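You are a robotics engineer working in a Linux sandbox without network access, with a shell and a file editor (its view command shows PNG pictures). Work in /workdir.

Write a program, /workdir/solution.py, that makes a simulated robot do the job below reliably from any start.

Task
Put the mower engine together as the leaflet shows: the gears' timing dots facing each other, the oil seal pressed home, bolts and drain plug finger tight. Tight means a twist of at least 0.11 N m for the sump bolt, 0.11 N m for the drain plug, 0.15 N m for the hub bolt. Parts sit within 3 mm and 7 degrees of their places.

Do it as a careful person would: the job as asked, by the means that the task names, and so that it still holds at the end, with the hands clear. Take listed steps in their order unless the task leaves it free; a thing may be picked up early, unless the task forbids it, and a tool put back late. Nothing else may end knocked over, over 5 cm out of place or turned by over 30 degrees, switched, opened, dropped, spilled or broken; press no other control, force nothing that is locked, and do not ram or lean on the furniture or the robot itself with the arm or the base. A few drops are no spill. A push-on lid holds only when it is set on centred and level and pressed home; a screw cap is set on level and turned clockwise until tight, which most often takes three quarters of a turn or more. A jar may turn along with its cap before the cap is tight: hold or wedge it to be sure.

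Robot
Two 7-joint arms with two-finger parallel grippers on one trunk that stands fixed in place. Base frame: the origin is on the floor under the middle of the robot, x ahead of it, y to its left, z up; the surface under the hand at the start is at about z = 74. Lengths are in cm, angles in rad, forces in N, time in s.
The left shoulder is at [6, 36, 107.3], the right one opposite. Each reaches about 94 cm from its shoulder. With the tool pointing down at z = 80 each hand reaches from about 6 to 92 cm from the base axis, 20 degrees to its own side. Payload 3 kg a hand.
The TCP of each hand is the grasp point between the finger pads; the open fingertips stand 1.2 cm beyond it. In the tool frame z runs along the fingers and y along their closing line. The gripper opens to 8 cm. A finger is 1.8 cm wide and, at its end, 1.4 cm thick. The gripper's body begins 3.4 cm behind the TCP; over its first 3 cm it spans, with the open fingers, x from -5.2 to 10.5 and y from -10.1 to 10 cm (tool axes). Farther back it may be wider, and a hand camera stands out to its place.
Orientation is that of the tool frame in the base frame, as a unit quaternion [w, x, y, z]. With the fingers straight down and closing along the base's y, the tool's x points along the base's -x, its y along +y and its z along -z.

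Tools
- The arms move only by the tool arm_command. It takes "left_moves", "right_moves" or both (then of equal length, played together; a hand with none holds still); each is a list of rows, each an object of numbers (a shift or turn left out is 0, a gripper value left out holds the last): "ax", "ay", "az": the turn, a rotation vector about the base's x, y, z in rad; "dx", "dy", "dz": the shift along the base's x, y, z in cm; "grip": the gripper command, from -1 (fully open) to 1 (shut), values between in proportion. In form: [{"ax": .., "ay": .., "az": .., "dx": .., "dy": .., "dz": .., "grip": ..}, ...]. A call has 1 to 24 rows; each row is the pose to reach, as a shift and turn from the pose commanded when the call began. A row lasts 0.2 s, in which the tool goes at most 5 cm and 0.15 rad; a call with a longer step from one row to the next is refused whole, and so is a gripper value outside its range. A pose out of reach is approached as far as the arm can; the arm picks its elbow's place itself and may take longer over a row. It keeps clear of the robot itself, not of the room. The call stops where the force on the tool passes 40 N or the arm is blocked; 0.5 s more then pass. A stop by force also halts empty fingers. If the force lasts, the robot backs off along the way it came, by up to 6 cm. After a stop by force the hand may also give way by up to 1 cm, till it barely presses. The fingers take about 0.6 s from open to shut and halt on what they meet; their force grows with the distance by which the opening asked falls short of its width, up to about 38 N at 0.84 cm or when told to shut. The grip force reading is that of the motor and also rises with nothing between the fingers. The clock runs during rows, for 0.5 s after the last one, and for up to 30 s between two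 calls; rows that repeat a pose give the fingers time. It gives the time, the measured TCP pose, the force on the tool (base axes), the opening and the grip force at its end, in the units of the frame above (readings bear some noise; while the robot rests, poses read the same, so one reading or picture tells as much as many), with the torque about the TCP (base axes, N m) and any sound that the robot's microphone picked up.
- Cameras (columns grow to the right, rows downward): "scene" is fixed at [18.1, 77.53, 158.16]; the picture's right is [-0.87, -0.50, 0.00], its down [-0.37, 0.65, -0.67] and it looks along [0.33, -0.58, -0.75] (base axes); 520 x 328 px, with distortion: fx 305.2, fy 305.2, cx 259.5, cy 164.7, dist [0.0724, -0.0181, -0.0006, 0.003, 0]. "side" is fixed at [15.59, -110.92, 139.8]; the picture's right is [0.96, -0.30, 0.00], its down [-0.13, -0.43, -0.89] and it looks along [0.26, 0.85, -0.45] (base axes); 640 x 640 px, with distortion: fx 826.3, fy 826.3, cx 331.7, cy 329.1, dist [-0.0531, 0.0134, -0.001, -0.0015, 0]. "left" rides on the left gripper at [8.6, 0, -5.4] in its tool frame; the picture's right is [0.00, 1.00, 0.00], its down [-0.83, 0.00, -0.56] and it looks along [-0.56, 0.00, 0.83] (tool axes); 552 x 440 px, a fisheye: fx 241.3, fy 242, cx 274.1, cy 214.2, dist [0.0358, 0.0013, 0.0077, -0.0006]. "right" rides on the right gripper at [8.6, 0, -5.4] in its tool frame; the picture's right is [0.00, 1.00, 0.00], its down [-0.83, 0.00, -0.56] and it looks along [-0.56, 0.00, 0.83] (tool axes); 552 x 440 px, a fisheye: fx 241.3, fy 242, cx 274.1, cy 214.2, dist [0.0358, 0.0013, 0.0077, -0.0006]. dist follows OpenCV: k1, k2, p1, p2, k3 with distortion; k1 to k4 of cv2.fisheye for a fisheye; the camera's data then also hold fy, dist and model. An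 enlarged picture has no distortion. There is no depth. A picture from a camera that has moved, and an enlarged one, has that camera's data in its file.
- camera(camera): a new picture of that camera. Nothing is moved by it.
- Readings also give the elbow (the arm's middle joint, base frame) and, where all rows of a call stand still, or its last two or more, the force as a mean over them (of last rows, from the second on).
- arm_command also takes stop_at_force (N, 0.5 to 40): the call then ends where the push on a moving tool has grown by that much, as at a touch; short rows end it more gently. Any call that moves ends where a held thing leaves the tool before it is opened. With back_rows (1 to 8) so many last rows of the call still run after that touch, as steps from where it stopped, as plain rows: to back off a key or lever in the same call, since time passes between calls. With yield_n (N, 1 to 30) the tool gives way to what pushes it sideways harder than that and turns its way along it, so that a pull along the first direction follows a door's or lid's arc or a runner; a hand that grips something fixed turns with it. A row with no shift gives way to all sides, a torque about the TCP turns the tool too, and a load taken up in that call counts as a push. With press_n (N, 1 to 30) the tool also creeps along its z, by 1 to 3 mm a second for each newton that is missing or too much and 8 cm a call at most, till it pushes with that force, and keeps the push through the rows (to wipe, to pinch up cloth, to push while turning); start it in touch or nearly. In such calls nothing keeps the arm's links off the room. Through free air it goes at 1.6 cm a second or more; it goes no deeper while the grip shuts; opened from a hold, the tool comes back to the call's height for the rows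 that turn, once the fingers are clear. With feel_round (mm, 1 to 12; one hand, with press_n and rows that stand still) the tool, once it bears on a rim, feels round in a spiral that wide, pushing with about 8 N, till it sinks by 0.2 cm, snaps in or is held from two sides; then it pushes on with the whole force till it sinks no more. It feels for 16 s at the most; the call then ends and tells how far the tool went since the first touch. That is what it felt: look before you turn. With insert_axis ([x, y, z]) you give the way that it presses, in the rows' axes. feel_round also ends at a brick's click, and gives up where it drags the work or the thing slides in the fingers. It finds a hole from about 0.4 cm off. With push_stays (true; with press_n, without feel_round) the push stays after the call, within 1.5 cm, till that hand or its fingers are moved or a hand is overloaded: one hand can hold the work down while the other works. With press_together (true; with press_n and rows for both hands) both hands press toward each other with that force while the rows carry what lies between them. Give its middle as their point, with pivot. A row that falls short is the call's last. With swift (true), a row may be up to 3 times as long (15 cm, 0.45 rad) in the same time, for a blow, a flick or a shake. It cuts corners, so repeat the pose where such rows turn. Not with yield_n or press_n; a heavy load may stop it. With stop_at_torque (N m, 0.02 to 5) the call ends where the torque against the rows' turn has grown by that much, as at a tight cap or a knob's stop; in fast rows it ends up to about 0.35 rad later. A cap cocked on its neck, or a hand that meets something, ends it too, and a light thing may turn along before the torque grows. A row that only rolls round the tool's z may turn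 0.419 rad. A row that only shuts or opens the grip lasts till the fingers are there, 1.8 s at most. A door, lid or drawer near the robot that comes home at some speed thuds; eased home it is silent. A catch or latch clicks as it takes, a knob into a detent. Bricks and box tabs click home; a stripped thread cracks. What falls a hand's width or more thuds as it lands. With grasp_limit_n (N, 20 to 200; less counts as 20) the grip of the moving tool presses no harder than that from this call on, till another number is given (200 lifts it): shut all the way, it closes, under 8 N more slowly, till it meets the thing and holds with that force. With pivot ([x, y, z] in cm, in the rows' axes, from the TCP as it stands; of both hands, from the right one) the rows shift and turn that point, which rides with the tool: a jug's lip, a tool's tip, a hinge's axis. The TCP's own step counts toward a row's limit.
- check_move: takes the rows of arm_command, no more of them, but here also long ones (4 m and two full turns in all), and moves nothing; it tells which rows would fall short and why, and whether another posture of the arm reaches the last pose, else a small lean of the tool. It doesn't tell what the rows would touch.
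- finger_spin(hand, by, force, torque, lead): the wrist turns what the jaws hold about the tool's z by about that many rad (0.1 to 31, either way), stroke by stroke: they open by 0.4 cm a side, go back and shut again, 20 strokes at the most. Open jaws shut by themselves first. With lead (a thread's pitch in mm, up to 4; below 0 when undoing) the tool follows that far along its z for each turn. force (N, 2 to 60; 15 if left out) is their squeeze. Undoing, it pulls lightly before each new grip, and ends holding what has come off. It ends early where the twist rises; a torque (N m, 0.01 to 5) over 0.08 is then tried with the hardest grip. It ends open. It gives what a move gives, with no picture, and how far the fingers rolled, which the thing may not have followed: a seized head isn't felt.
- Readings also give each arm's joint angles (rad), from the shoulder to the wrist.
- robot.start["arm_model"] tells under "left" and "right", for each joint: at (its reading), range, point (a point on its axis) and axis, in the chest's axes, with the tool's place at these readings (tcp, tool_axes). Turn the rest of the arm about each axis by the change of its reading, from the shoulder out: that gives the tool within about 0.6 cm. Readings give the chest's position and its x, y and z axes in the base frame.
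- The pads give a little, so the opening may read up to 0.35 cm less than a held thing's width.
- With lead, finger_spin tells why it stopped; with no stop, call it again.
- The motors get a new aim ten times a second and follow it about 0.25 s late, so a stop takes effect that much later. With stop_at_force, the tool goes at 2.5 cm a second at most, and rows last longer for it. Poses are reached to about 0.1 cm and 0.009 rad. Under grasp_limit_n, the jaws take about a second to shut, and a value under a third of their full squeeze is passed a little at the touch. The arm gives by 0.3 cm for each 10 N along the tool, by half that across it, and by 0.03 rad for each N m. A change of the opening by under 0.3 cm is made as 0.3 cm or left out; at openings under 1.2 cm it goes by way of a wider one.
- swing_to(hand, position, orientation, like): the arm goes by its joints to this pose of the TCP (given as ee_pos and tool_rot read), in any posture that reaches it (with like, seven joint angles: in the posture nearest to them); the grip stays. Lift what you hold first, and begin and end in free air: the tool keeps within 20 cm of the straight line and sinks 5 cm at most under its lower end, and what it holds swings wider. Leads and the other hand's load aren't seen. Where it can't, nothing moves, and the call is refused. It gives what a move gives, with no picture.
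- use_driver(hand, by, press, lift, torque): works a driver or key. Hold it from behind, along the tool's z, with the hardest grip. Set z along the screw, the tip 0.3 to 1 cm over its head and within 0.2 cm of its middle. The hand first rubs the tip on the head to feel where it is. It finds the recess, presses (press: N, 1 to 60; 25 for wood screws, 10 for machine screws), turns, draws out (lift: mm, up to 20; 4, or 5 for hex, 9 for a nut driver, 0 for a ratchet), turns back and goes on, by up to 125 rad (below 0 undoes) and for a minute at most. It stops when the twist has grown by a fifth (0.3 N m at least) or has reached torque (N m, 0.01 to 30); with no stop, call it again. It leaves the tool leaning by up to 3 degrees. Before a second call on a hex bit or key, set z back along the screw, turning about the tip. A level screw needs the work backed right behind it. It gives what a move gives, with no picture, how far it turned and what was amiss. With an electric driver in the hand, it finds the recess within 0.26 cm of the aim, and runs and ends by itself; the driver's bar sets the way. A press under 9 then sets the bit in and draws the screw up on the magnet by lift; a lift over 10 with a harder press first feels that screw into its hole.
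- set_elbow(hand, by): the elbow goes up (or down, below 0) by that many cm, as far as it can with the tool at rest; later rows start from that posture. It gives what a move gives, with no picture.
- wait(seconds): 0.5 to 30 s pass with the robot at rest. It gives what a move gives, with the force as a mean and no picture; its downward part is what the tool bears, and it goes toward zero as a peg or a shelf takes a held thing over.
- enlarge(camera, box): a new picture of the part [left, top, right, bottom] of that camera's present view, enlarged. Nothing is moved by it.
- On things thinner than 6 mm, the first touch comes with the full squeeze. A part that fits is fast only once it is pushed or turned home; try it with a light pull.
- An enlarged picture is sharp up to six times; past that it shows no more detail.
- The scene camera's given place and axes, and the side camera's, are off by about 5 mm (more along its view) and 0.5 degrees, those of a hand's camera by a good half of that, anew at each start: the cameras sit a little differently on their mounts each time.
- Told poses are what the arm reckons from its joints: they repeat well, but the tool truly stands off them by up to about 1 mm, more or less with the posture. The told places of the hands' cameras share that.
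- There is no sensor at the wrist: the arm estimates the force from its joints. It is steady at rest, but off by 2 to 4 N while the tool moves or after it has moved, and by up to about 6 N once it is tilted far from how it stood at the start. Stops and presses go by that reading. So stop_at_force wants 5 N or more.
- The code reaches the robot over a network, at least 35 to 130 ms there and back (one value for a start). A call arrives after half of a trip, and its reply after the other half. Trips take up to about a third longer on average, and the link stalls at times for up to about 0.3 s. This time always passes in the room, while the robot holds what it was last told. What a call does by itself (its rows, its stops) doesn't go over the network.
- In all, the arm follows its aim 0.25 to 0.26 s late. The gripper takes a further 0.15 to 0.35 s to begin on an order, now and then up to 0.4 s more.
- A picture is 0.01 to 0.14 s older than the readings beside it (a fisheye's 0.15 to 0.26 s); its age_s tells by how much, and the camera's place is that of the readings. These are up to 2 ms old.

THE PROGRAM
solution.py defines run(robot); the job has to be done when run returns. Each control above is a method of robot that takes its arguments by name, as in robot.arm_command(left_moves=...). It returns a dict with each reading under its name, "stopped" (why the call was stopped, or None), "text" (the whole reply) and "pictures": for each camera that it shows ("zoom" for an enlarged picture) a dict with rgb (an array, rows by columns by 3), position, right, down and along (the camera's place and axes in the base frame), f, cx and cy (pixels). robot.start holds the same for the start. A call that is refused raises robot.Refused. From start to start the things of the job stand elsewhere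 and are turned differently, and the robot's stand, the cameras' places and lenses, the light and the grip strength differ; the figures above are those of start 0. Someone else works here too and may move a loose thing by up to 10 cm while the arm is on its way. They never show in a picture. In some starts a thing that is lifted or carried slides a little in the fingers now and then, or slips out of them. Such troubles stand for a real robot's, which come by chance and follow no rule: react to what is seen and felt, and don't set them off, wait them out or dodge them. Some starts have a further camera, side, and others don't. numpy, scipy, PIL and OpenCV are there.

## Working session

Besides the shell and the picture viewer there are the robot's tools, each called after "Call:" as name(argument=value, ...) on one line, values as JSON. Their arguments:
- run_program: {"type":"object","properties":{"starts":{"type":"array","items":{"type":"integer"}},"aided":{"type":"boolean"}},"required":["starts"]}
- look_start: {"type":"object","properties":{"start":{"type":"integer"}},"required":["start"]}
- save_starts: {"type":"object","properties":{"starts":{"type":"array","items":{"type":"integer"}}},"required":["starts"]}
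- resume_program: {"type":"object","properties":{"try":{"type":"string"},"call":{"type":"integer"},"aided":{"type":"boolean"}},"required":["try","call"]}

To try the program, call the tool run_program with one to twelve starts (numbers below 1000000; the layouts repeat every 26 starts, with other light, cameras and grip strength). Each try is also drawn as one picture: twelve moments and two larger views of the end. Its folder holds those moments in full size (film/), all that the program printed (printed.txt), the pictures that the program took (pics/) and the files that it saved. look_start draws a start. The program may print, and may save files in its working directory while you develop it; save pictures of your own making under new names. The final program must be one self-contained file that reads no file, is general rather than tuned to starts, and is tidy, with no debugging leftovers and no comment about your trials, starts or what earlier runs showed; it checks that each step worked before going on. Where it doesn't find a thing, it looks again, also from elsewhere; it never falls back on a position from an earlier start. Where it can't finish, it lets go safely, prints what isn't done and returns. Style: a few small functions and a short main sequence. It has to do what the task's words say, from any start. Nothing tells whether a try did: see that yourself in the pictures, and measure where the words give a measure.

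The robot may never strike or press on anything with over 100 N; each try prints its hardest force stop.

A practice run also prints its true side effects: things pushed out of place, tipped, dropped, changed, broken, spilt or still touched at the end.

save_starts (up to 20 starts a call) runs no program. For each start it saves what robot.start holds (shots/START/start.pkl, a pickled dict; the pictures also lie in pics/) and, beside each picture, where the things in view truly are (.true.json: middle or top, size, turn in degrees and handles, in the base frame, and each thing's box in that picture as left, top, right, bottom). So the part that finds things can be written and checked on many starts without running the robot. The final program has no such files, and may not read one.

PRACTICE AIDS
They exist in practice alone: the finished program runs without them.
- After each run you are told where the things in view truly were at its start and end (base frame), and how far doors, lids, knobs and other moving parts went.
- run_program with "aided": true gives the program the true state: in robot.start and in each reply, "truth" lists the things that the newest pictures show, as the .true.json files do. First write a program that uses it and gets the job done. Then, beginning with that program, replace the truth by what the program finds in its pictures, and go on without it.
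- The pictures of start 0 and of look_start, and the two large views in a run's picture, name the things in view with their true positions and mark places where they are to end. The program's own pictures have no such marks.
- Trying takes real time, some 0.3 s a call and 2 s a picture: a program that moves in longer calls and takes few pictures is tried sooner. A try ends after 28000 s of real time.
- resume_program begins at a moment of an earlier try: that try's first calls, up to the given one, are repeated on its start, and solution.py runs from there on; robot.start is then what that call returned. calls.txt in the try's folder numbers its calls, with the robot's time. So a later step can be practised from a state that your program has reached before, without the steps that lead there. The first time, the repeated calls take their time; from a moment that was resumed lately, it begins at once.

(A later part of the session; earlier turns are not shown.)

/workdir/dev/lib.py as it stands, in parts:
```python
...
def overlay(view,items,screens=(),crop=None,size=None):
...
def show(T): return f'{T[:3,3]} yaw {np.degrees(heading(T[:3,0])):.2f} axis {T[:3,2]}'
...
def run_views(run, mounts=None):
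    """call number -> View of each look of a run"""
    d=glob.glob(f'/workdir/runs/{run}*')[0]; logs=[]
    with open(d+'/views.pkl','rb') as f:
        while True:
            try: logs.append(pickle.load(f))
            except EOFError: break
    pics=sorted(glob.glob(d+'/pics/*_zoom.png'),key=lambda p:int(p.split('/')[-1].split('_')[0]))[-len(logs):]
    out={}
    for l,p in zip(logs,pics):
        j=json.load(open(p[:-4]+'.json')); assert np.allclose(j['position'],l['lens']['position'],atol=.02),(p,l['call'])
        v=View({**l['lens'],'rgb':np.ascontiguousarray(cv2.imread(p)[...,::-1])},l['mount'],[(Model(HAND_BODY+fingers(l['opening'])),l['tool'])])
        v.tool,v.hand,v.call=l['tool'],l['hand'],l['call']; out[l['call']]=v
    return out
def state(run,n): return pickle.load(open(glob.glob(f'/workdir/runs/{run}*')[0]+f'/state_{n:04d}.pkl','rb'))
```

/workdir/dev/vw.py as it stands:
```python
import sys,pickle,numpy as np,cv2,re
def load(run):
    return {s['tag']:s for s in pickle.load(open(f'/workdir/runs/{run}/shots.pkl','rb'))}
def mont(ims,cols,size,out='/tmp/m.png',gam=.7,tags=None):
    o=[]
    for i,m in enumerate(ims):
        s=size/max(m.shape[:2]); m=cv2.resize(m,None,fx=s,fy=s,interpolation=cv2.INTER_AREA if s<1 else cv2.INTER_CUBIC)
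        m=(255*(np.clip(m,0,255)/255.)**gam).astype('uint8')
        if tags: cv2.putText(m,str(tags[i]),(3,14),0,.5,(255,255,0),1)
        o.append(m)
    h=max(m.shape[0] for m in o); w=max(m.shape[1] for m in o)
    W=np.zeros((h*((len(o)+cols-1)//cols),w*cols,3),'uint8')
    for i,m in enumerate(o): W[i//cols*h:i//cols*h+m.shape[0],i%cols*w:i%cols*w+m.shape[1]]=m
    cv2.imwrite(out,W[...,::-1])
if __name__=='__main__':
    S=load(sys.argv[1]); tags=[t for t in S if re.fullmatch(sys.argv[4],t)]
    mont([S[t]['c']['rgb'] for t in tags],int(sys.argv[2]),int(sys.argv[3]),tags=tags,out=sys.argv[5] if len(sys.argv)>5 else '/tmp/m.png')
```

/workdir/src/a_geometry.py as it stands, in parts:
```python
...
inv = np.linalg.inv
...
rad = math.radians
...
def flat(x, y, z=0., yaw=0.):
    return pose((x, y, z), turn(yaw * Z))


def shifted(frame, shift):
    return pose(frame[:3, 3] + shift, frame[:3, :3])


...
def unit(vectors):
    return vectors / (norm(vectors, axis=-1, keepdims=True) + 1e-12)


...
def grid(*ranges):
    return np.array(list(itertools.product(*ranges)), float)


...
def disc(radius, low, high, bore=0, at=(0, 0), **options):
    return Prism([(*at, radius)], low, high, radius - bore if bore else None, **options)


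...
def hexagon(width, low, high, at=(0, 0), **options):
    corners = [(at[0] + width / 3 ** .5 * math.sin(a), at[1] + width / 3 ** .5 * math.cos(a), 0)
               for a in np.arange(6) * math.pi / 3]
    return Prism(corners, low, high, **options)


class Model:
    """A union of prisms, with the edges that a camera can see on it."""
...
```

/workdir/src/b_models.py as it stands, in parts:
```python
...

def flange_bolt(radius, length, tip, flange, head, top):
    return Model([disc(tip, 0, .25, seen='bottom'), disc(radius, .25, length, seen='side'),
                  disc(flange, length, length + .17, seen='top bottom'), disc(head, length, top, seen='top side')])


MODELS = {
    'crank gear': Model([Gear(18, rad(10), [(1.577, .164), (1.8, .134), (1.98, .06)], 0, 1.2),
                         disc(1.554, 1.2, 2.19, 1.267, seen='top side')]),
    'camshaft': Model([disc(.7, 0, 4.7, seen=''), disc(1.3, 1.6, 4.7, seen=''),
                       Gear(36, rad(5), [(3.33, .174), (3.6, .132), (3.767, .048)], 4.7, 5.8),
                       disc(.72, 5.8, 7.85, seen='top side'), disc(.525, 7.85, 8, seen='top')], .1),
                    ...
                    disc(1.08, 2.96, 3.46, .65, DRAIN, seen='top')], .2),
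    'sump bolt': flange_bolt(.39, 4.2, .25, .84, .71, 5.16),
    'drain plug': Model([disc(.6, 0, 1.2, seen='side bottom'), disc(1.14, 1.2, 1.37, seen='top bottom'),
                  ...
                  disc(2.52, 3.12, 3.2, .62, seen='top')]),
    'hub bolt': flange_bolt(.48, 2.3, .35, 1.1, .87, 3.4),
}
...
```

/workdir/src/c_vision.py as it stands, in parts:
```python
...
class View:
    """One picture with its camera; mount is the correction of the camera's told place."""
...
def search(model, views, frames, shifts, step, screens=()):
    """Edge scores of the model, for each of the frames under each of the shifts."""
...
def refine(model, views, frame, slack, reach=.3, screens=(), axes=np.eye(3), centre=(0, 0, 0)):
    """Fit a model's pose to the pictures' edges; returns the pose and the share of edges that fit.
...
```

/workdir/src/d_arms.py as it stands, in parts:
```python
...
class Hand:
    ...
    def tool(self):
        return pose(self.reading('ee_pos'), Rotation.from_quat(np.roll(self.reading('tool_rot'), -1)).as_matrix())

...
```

View /tmp/m.png

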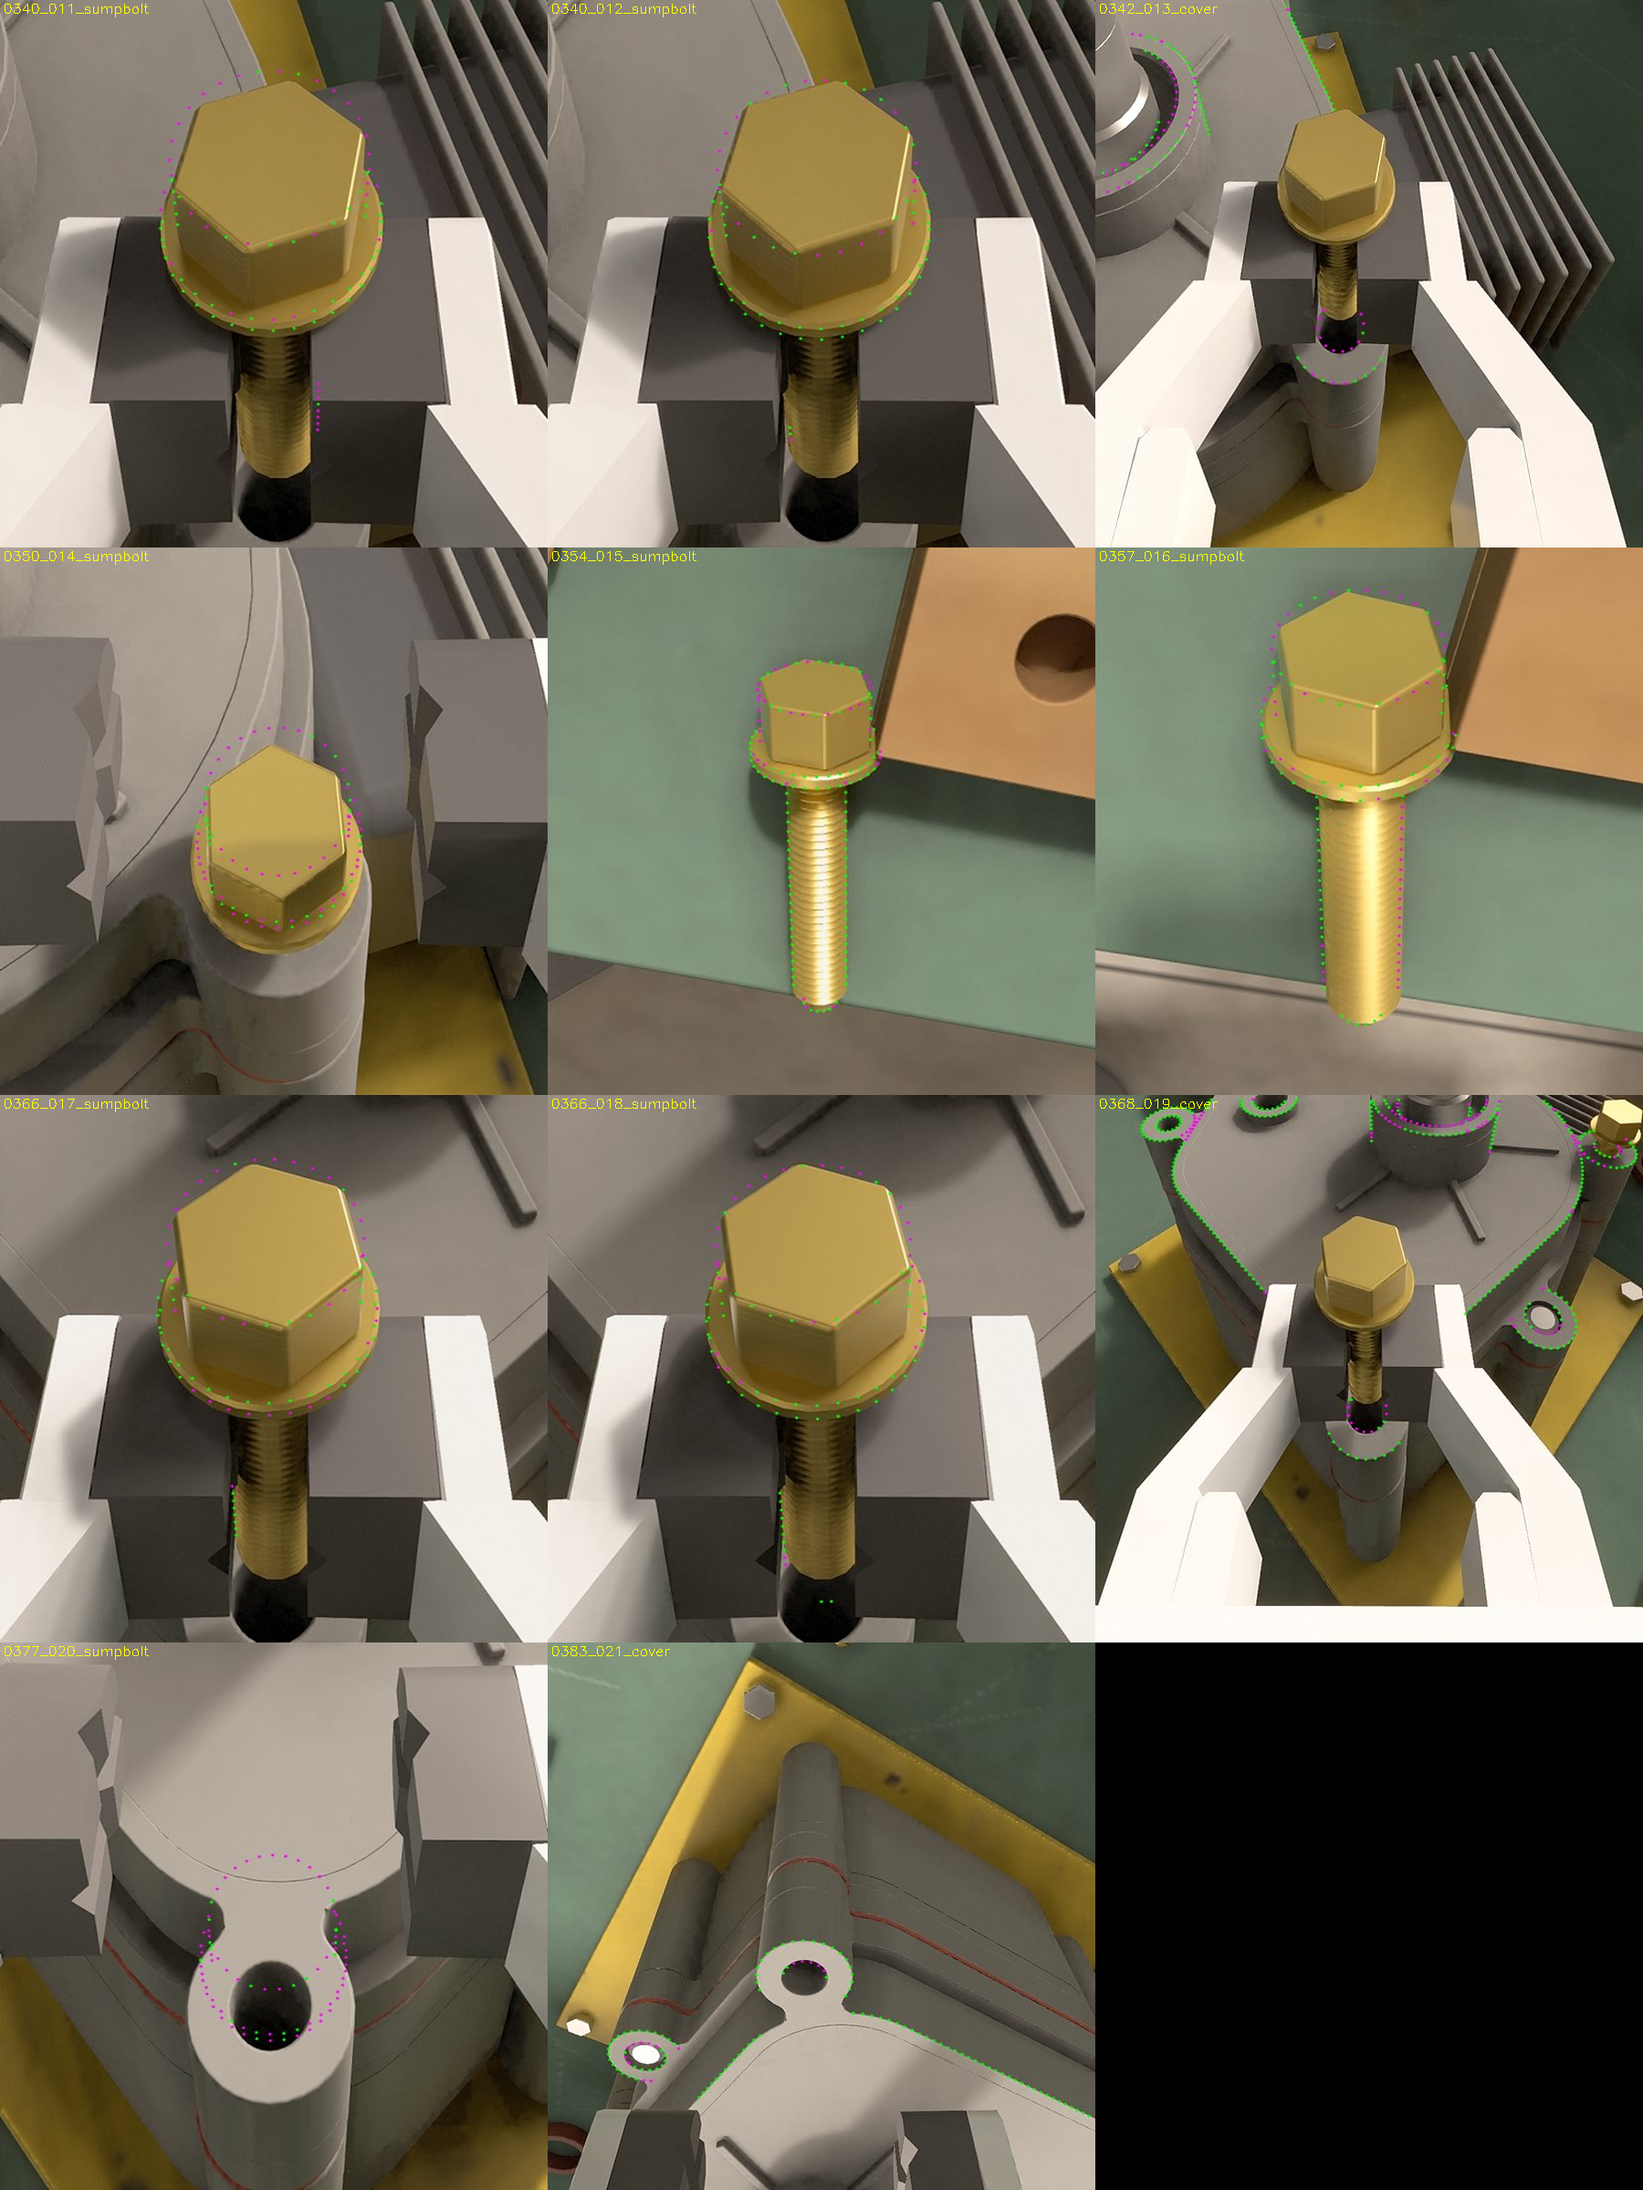

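```bash
cd /workdir && python3 - <<'E'
import re
p='src/b_models.py'; s=open(p).read()
s=s.replace('''def flange_bolt(radius, length, tip, flange, head, top):
    return Model([disc(tip, 0, .25, seen='bottom'), disc(radius, .25, length, seen='side'),
                  disc(flange, length, length + .17, seen='top bottom'), disc(head, length, top, seen='top side')])
''','''def flange_bolt(tip, radius, length, flange, head, top):
    return Model([disc(tip, 0, .24, seen='bottom'), disc(radius, .24, length, seen='side bottom'),
                  disc(flange, length, length + .18, seen='top bottom'),
                  hexagon(head, length + .18, top, seen='top')], .08)
''')
s=s.replace("flange_bolt(.39, 4.2, .25, .84, .71, 5.16)","flange_bolt(.26, .385, 4.2, .84, 1.25, 5.19)")
s=s.replace("flange_bolt(.48, 2.3, .35, 1.1, .87, 3.4)","flange_bolt(.35, .48, 2.4, 1.1, 1.65, 3.5)")
open(p,'w').write(s)
E
cat > dev/q3.py <<'E'
from shape import *
V={}
for r in ('017','020'):
    for k,v in run_views(r).items(): V[r,k]=v
B=state('017',350)['bench']; M=MODELS['sump bolt']; ims=[]
for key,at,yaw in ((('017',340),(4.24,-4.774,11.913),75.1),(('017',365),(-8.046,-4.93,11.944),45),(('020',340),(4.315,-4.806,11.919),75.1),(('020',366),(-8.047,-4.908,11.923),44.8)):
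    v=V[key]; T=B@flat(*at,rad(yaw)); side,up=v.tool[:3,1],T[:3,2]; axes=np.c_[unit(np.cross(side,up)),side,up]
    centre=(inv(T)@v.tool)[:3,3]
    t=time.time()
    frames=[T@flat(0,0,0,rad(r)) for r in range(0,60,6)]; shifts=grid(np.linspace(-.3,.3,7),np.linspace(-.15,.15,5),[-.15,0,.15])@axes.T
    sc=search(M,[v],frames,shifts,.1); k,j=np.unravel_index(sc.argmax(),sc.shape); T1=shifted(frames[k],shifts[j]); print(time.time()-t)
    for slack in ((.12,.06,.1,0,0,.1),(.2,.06,.2,.05,.08,.1),(.2,.06,.2,.01,.03,.1)):
        T2,s=refine(M,[v],T1,slack,.15,(),axes,centre); print(key,round(s,2),show(inv(B)@T2), 'tip local',(T2[:3,3]-T[:3,3])@axes, np.degrees(T2[:3,2]@axes)[:2])
    ims.append(overlay(v,[(M,T2)],crop=1.1))
mont(ims,4,500)
E
cd dev && python3 q3.py
```

```text
Traceback (most recent call last):
  File "/workdir/dev/q3.py", line 4, in <module>
    for k,v in run_views(r).items(): V[r,k]=v
               ~~~~~~~~~^^^
  File "/workdir/dev/lib.py", line 47, in run_views
    j=json.load(open(p[:-4]+'.json')); assert np.allclose(j['position'],l['lens']['position'],atol=.02),(p,l['call'])
                                              ~~~~~~~~~~~^^^^^^^^^^^^^^^^^^^^^^^^^^^^^^^^^^^^^^^^^^^^^^
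AssertionError: ('/workdir/runs/020_start0/pics/398_zoom.png', 342)
```

View /tmp/m.png

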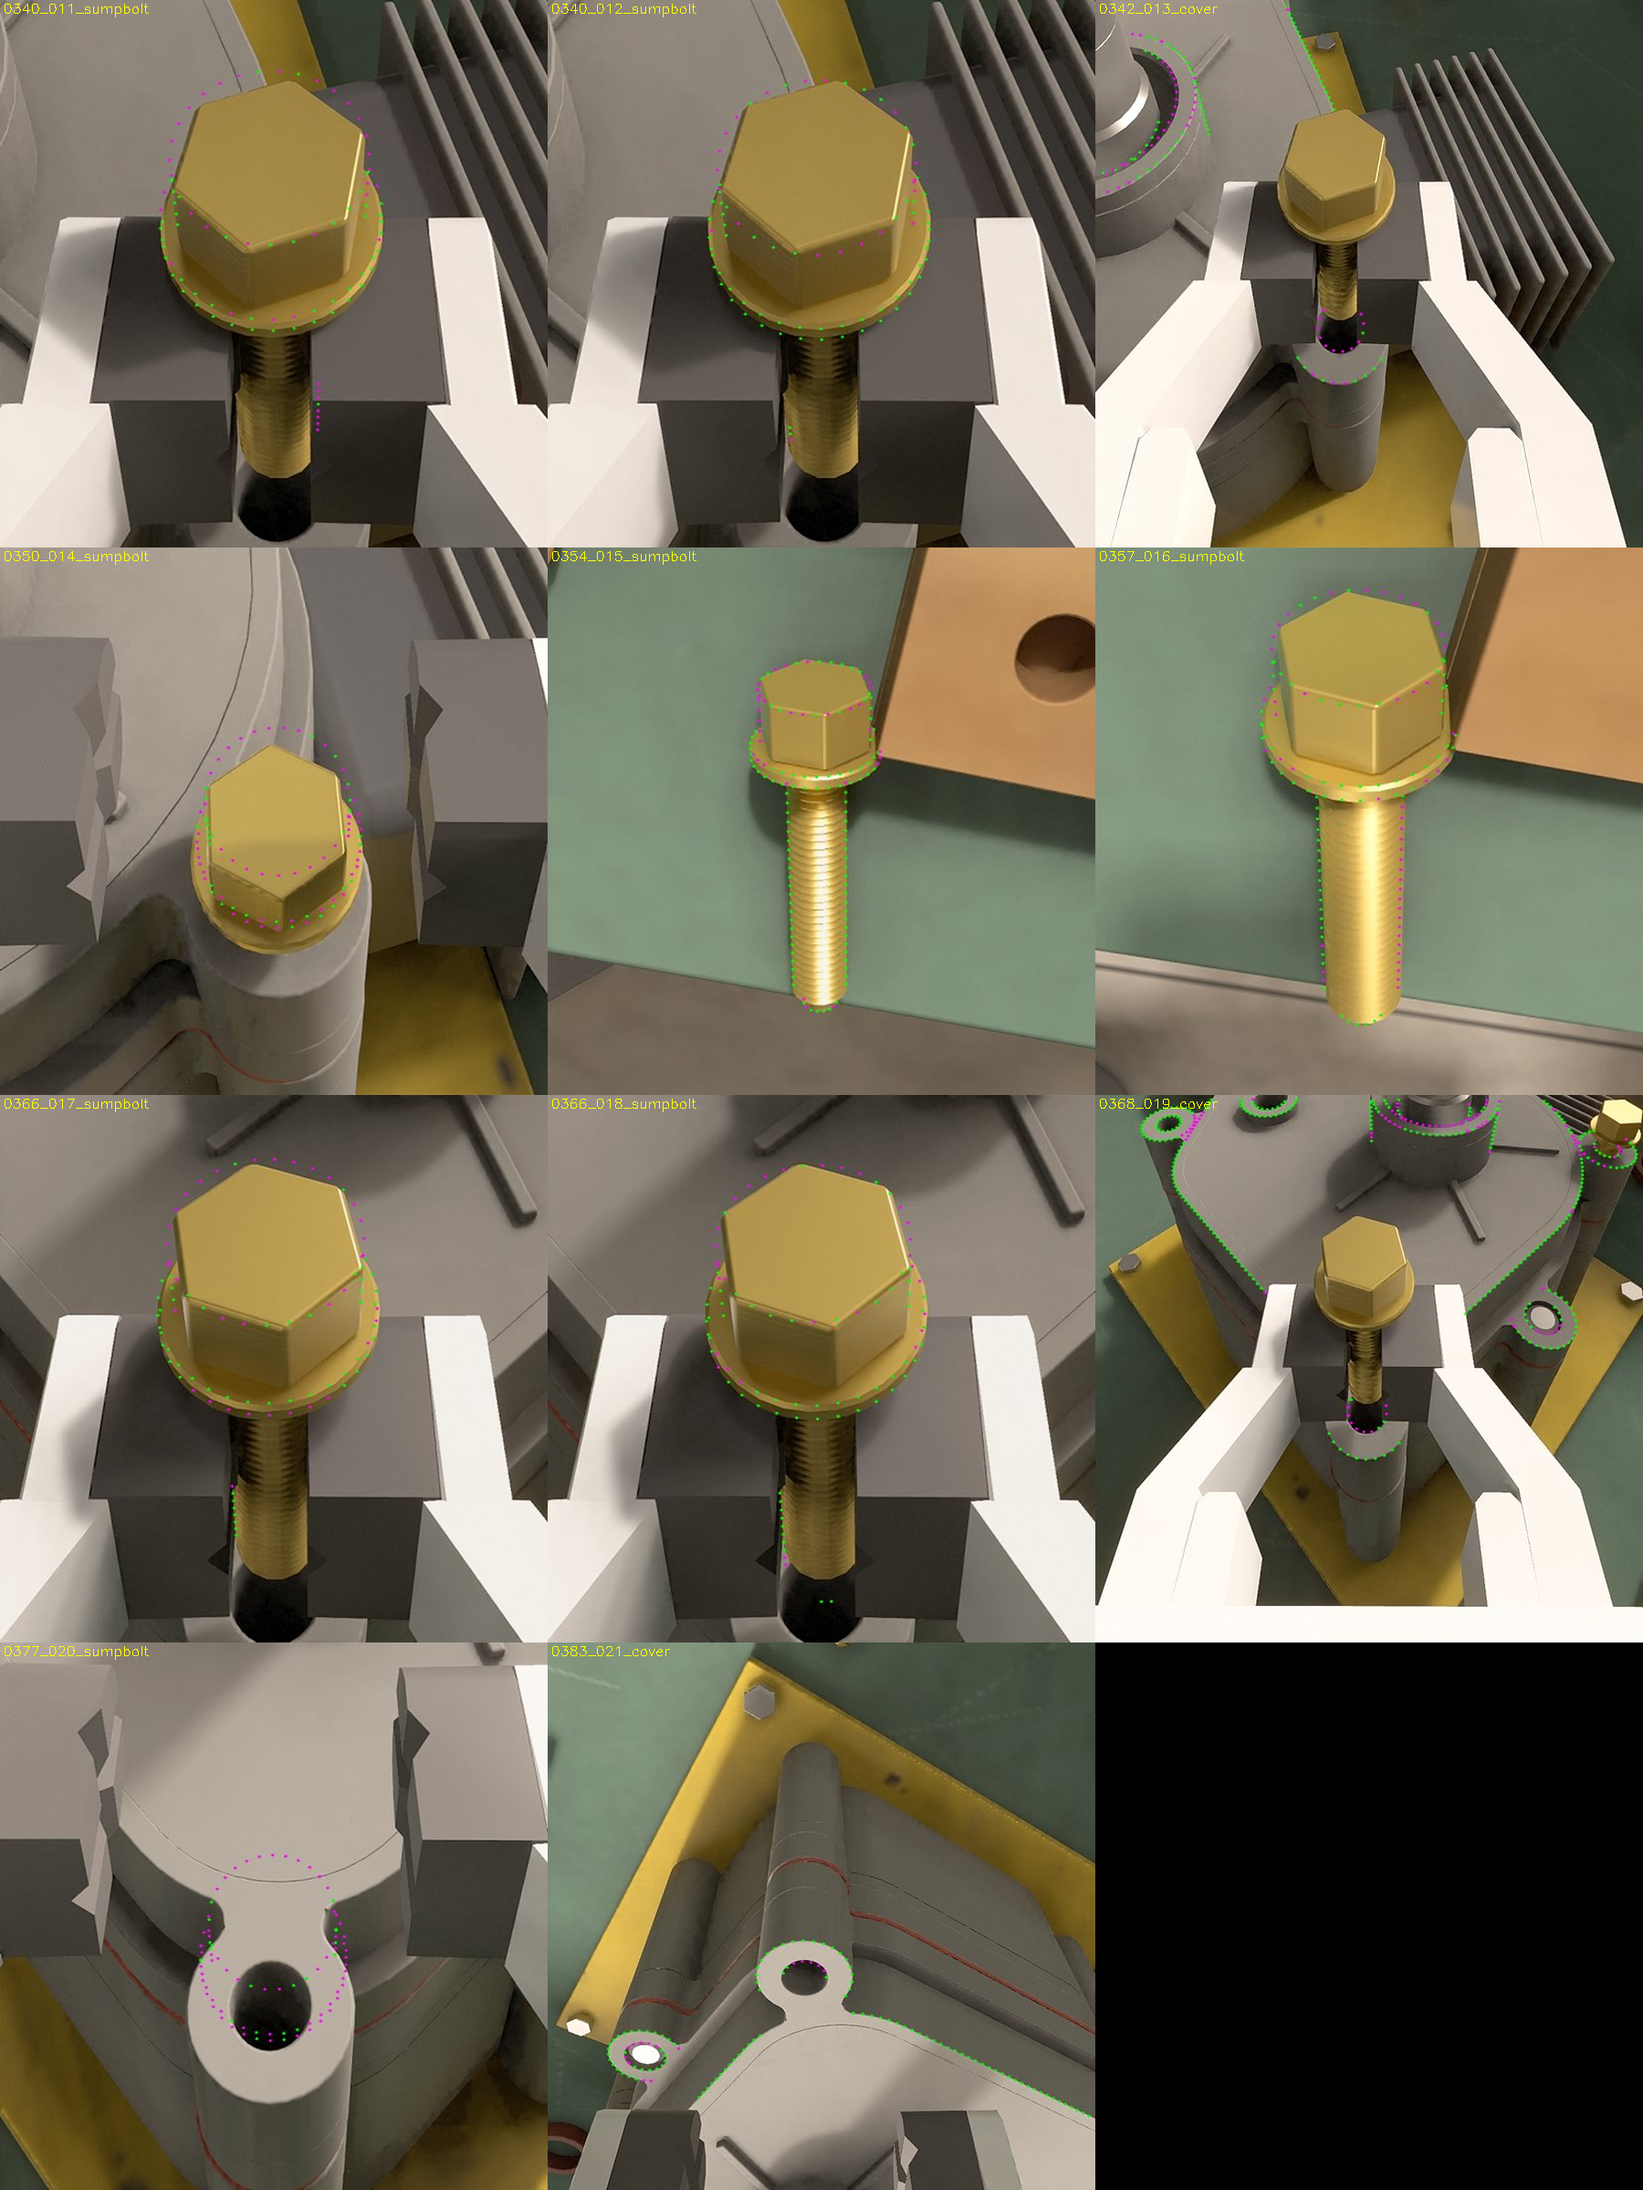

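```bash
cd /workdir && ls runs/020*/pics | tail -12; python3 - <<'E'
p='dev/lib.py'; s=open(p).read()
a=s.index("    pics=sorted(glob.glob(d+'/pics/*_zoom.png')"); b=s.index("        v=View({**l['lens']")
s=s[:a]+'''    pics=[(p,json.load(open(p[:-4]+'.json'))) for p in sorted(glob.glob(d+'/pics/*.png'),key=lambda p:int(p.split('/')[-1].split('_')[0])) if re.search('zoom|left|right',p.split('/')[-1])]
    out={}
    for l in logs[::-1]:
        while pics:
            p,j=pics.pop()
            if np.allclose(j['position'],l['lens']['position'],atol=.02) and abs(j['f']-l['lens']['f'])<.5: break
        else: raise KeyError(l['call'])
'''+s[b:]
s=s.replace("; out[l['call']]=v\n    return out","; out[l['call']]=v\n    return dict(sorted(out.items()))")
open(p,'w').write(s)
E
cd dev && python3 q3.py
```

```text
426_zoom.json
426_zoom.png
431_left.json
431_left.png
432_zoom.json
432_zoom.png
434_scene.json
434_scene.png
436_scene.json
436_scene.png
437_zoom.json
437_zoom.png
0.09788751602172852
('017', 340) 0.89 [ 4.181 -5.042 11.878] yaw 95.01 axis [0. 0. 1.] tip local [ 0.274  0.013 -0.035] [ 0.    -0.195]
('017', 340) 0.9 [ 4.127 -4.95  11.88 ] yaw 96.64 axis [ 0.012 -0.019  1.   ] tip local [ 0.199 -0.064 -0.033] [0.893 0.777]
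('017', 340) 0.91 [ 4.134 -4.964 11.889] yaw 96.10 axis [ 0.01  -0.018  1.   ] tip local [ 0.211 -0.053 -0.024] [0.831 0.628]
0.05743288993835449
('017', 365) 0.9 [-8.169 -5.109 11.969] yaw 86.55 axis [0. 0. 1.] tip local [0.213 0.04  0.025] [ 0.    -0.022]
('017', 365) 0.92 [-8.171 -5.093 12.003] yaw 86.70 axis [-0.003 -0.008  1.   ] tip local [0.204 0.027 0.059] [0.468 0.174]
('017', 365) 0.93 [-8.172 -5.096 12.007] yaw 86.74 axis [-0.004 -0.008  1.   ] tip local [0.206 0.028 0.063] [0.475 0.15 ]
0.05595517158508301
('020', 340) 0.83 [ 4.226 -4.933 11.825] yaw 93.62 axis [0. 0. 1.] tip local [ 0.146 -0.053 -0.094] [ 0.    -0.096]
('020', 340) 0.9 [ 4.167 -4.861 11.841] yaw 94.25 axis [ 0.012 -0.016  1.   ] tip local [ 0.092 -0.129 -0.078] [0.719 0.808]
('020', 340) 0.9 [ 4.173 -4.858 11.833] yaw 93.96 axis [ 0.01  -0.016  1.   ] tip local [ 0.087 -0.124 -0.086] [0.72 0.71]
0.05314373970031738
('020', 366) 0.93 [-8.166 -5.018 11.905] yaw 86.55 axis [0. 0. 1.] tip local [ 0.162 -0.006 -0.018] [ 0.    -0.216]
('020', 366) 0.92 [-8.171 -5.01  11.929] yaw 85.82 axis [-0.001 -0.005  1.   ] tip local [ 0.16  -0.015  0.006] [ 0.232 -0.023]
('020', 366) 0.92 [-8.171 -5.01  11.927] yaw 85.65 axis [-0.    -0.005  1.   ] tip local [ 0.16  -0.014  0.004] [ 0.217 -0.028]
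```

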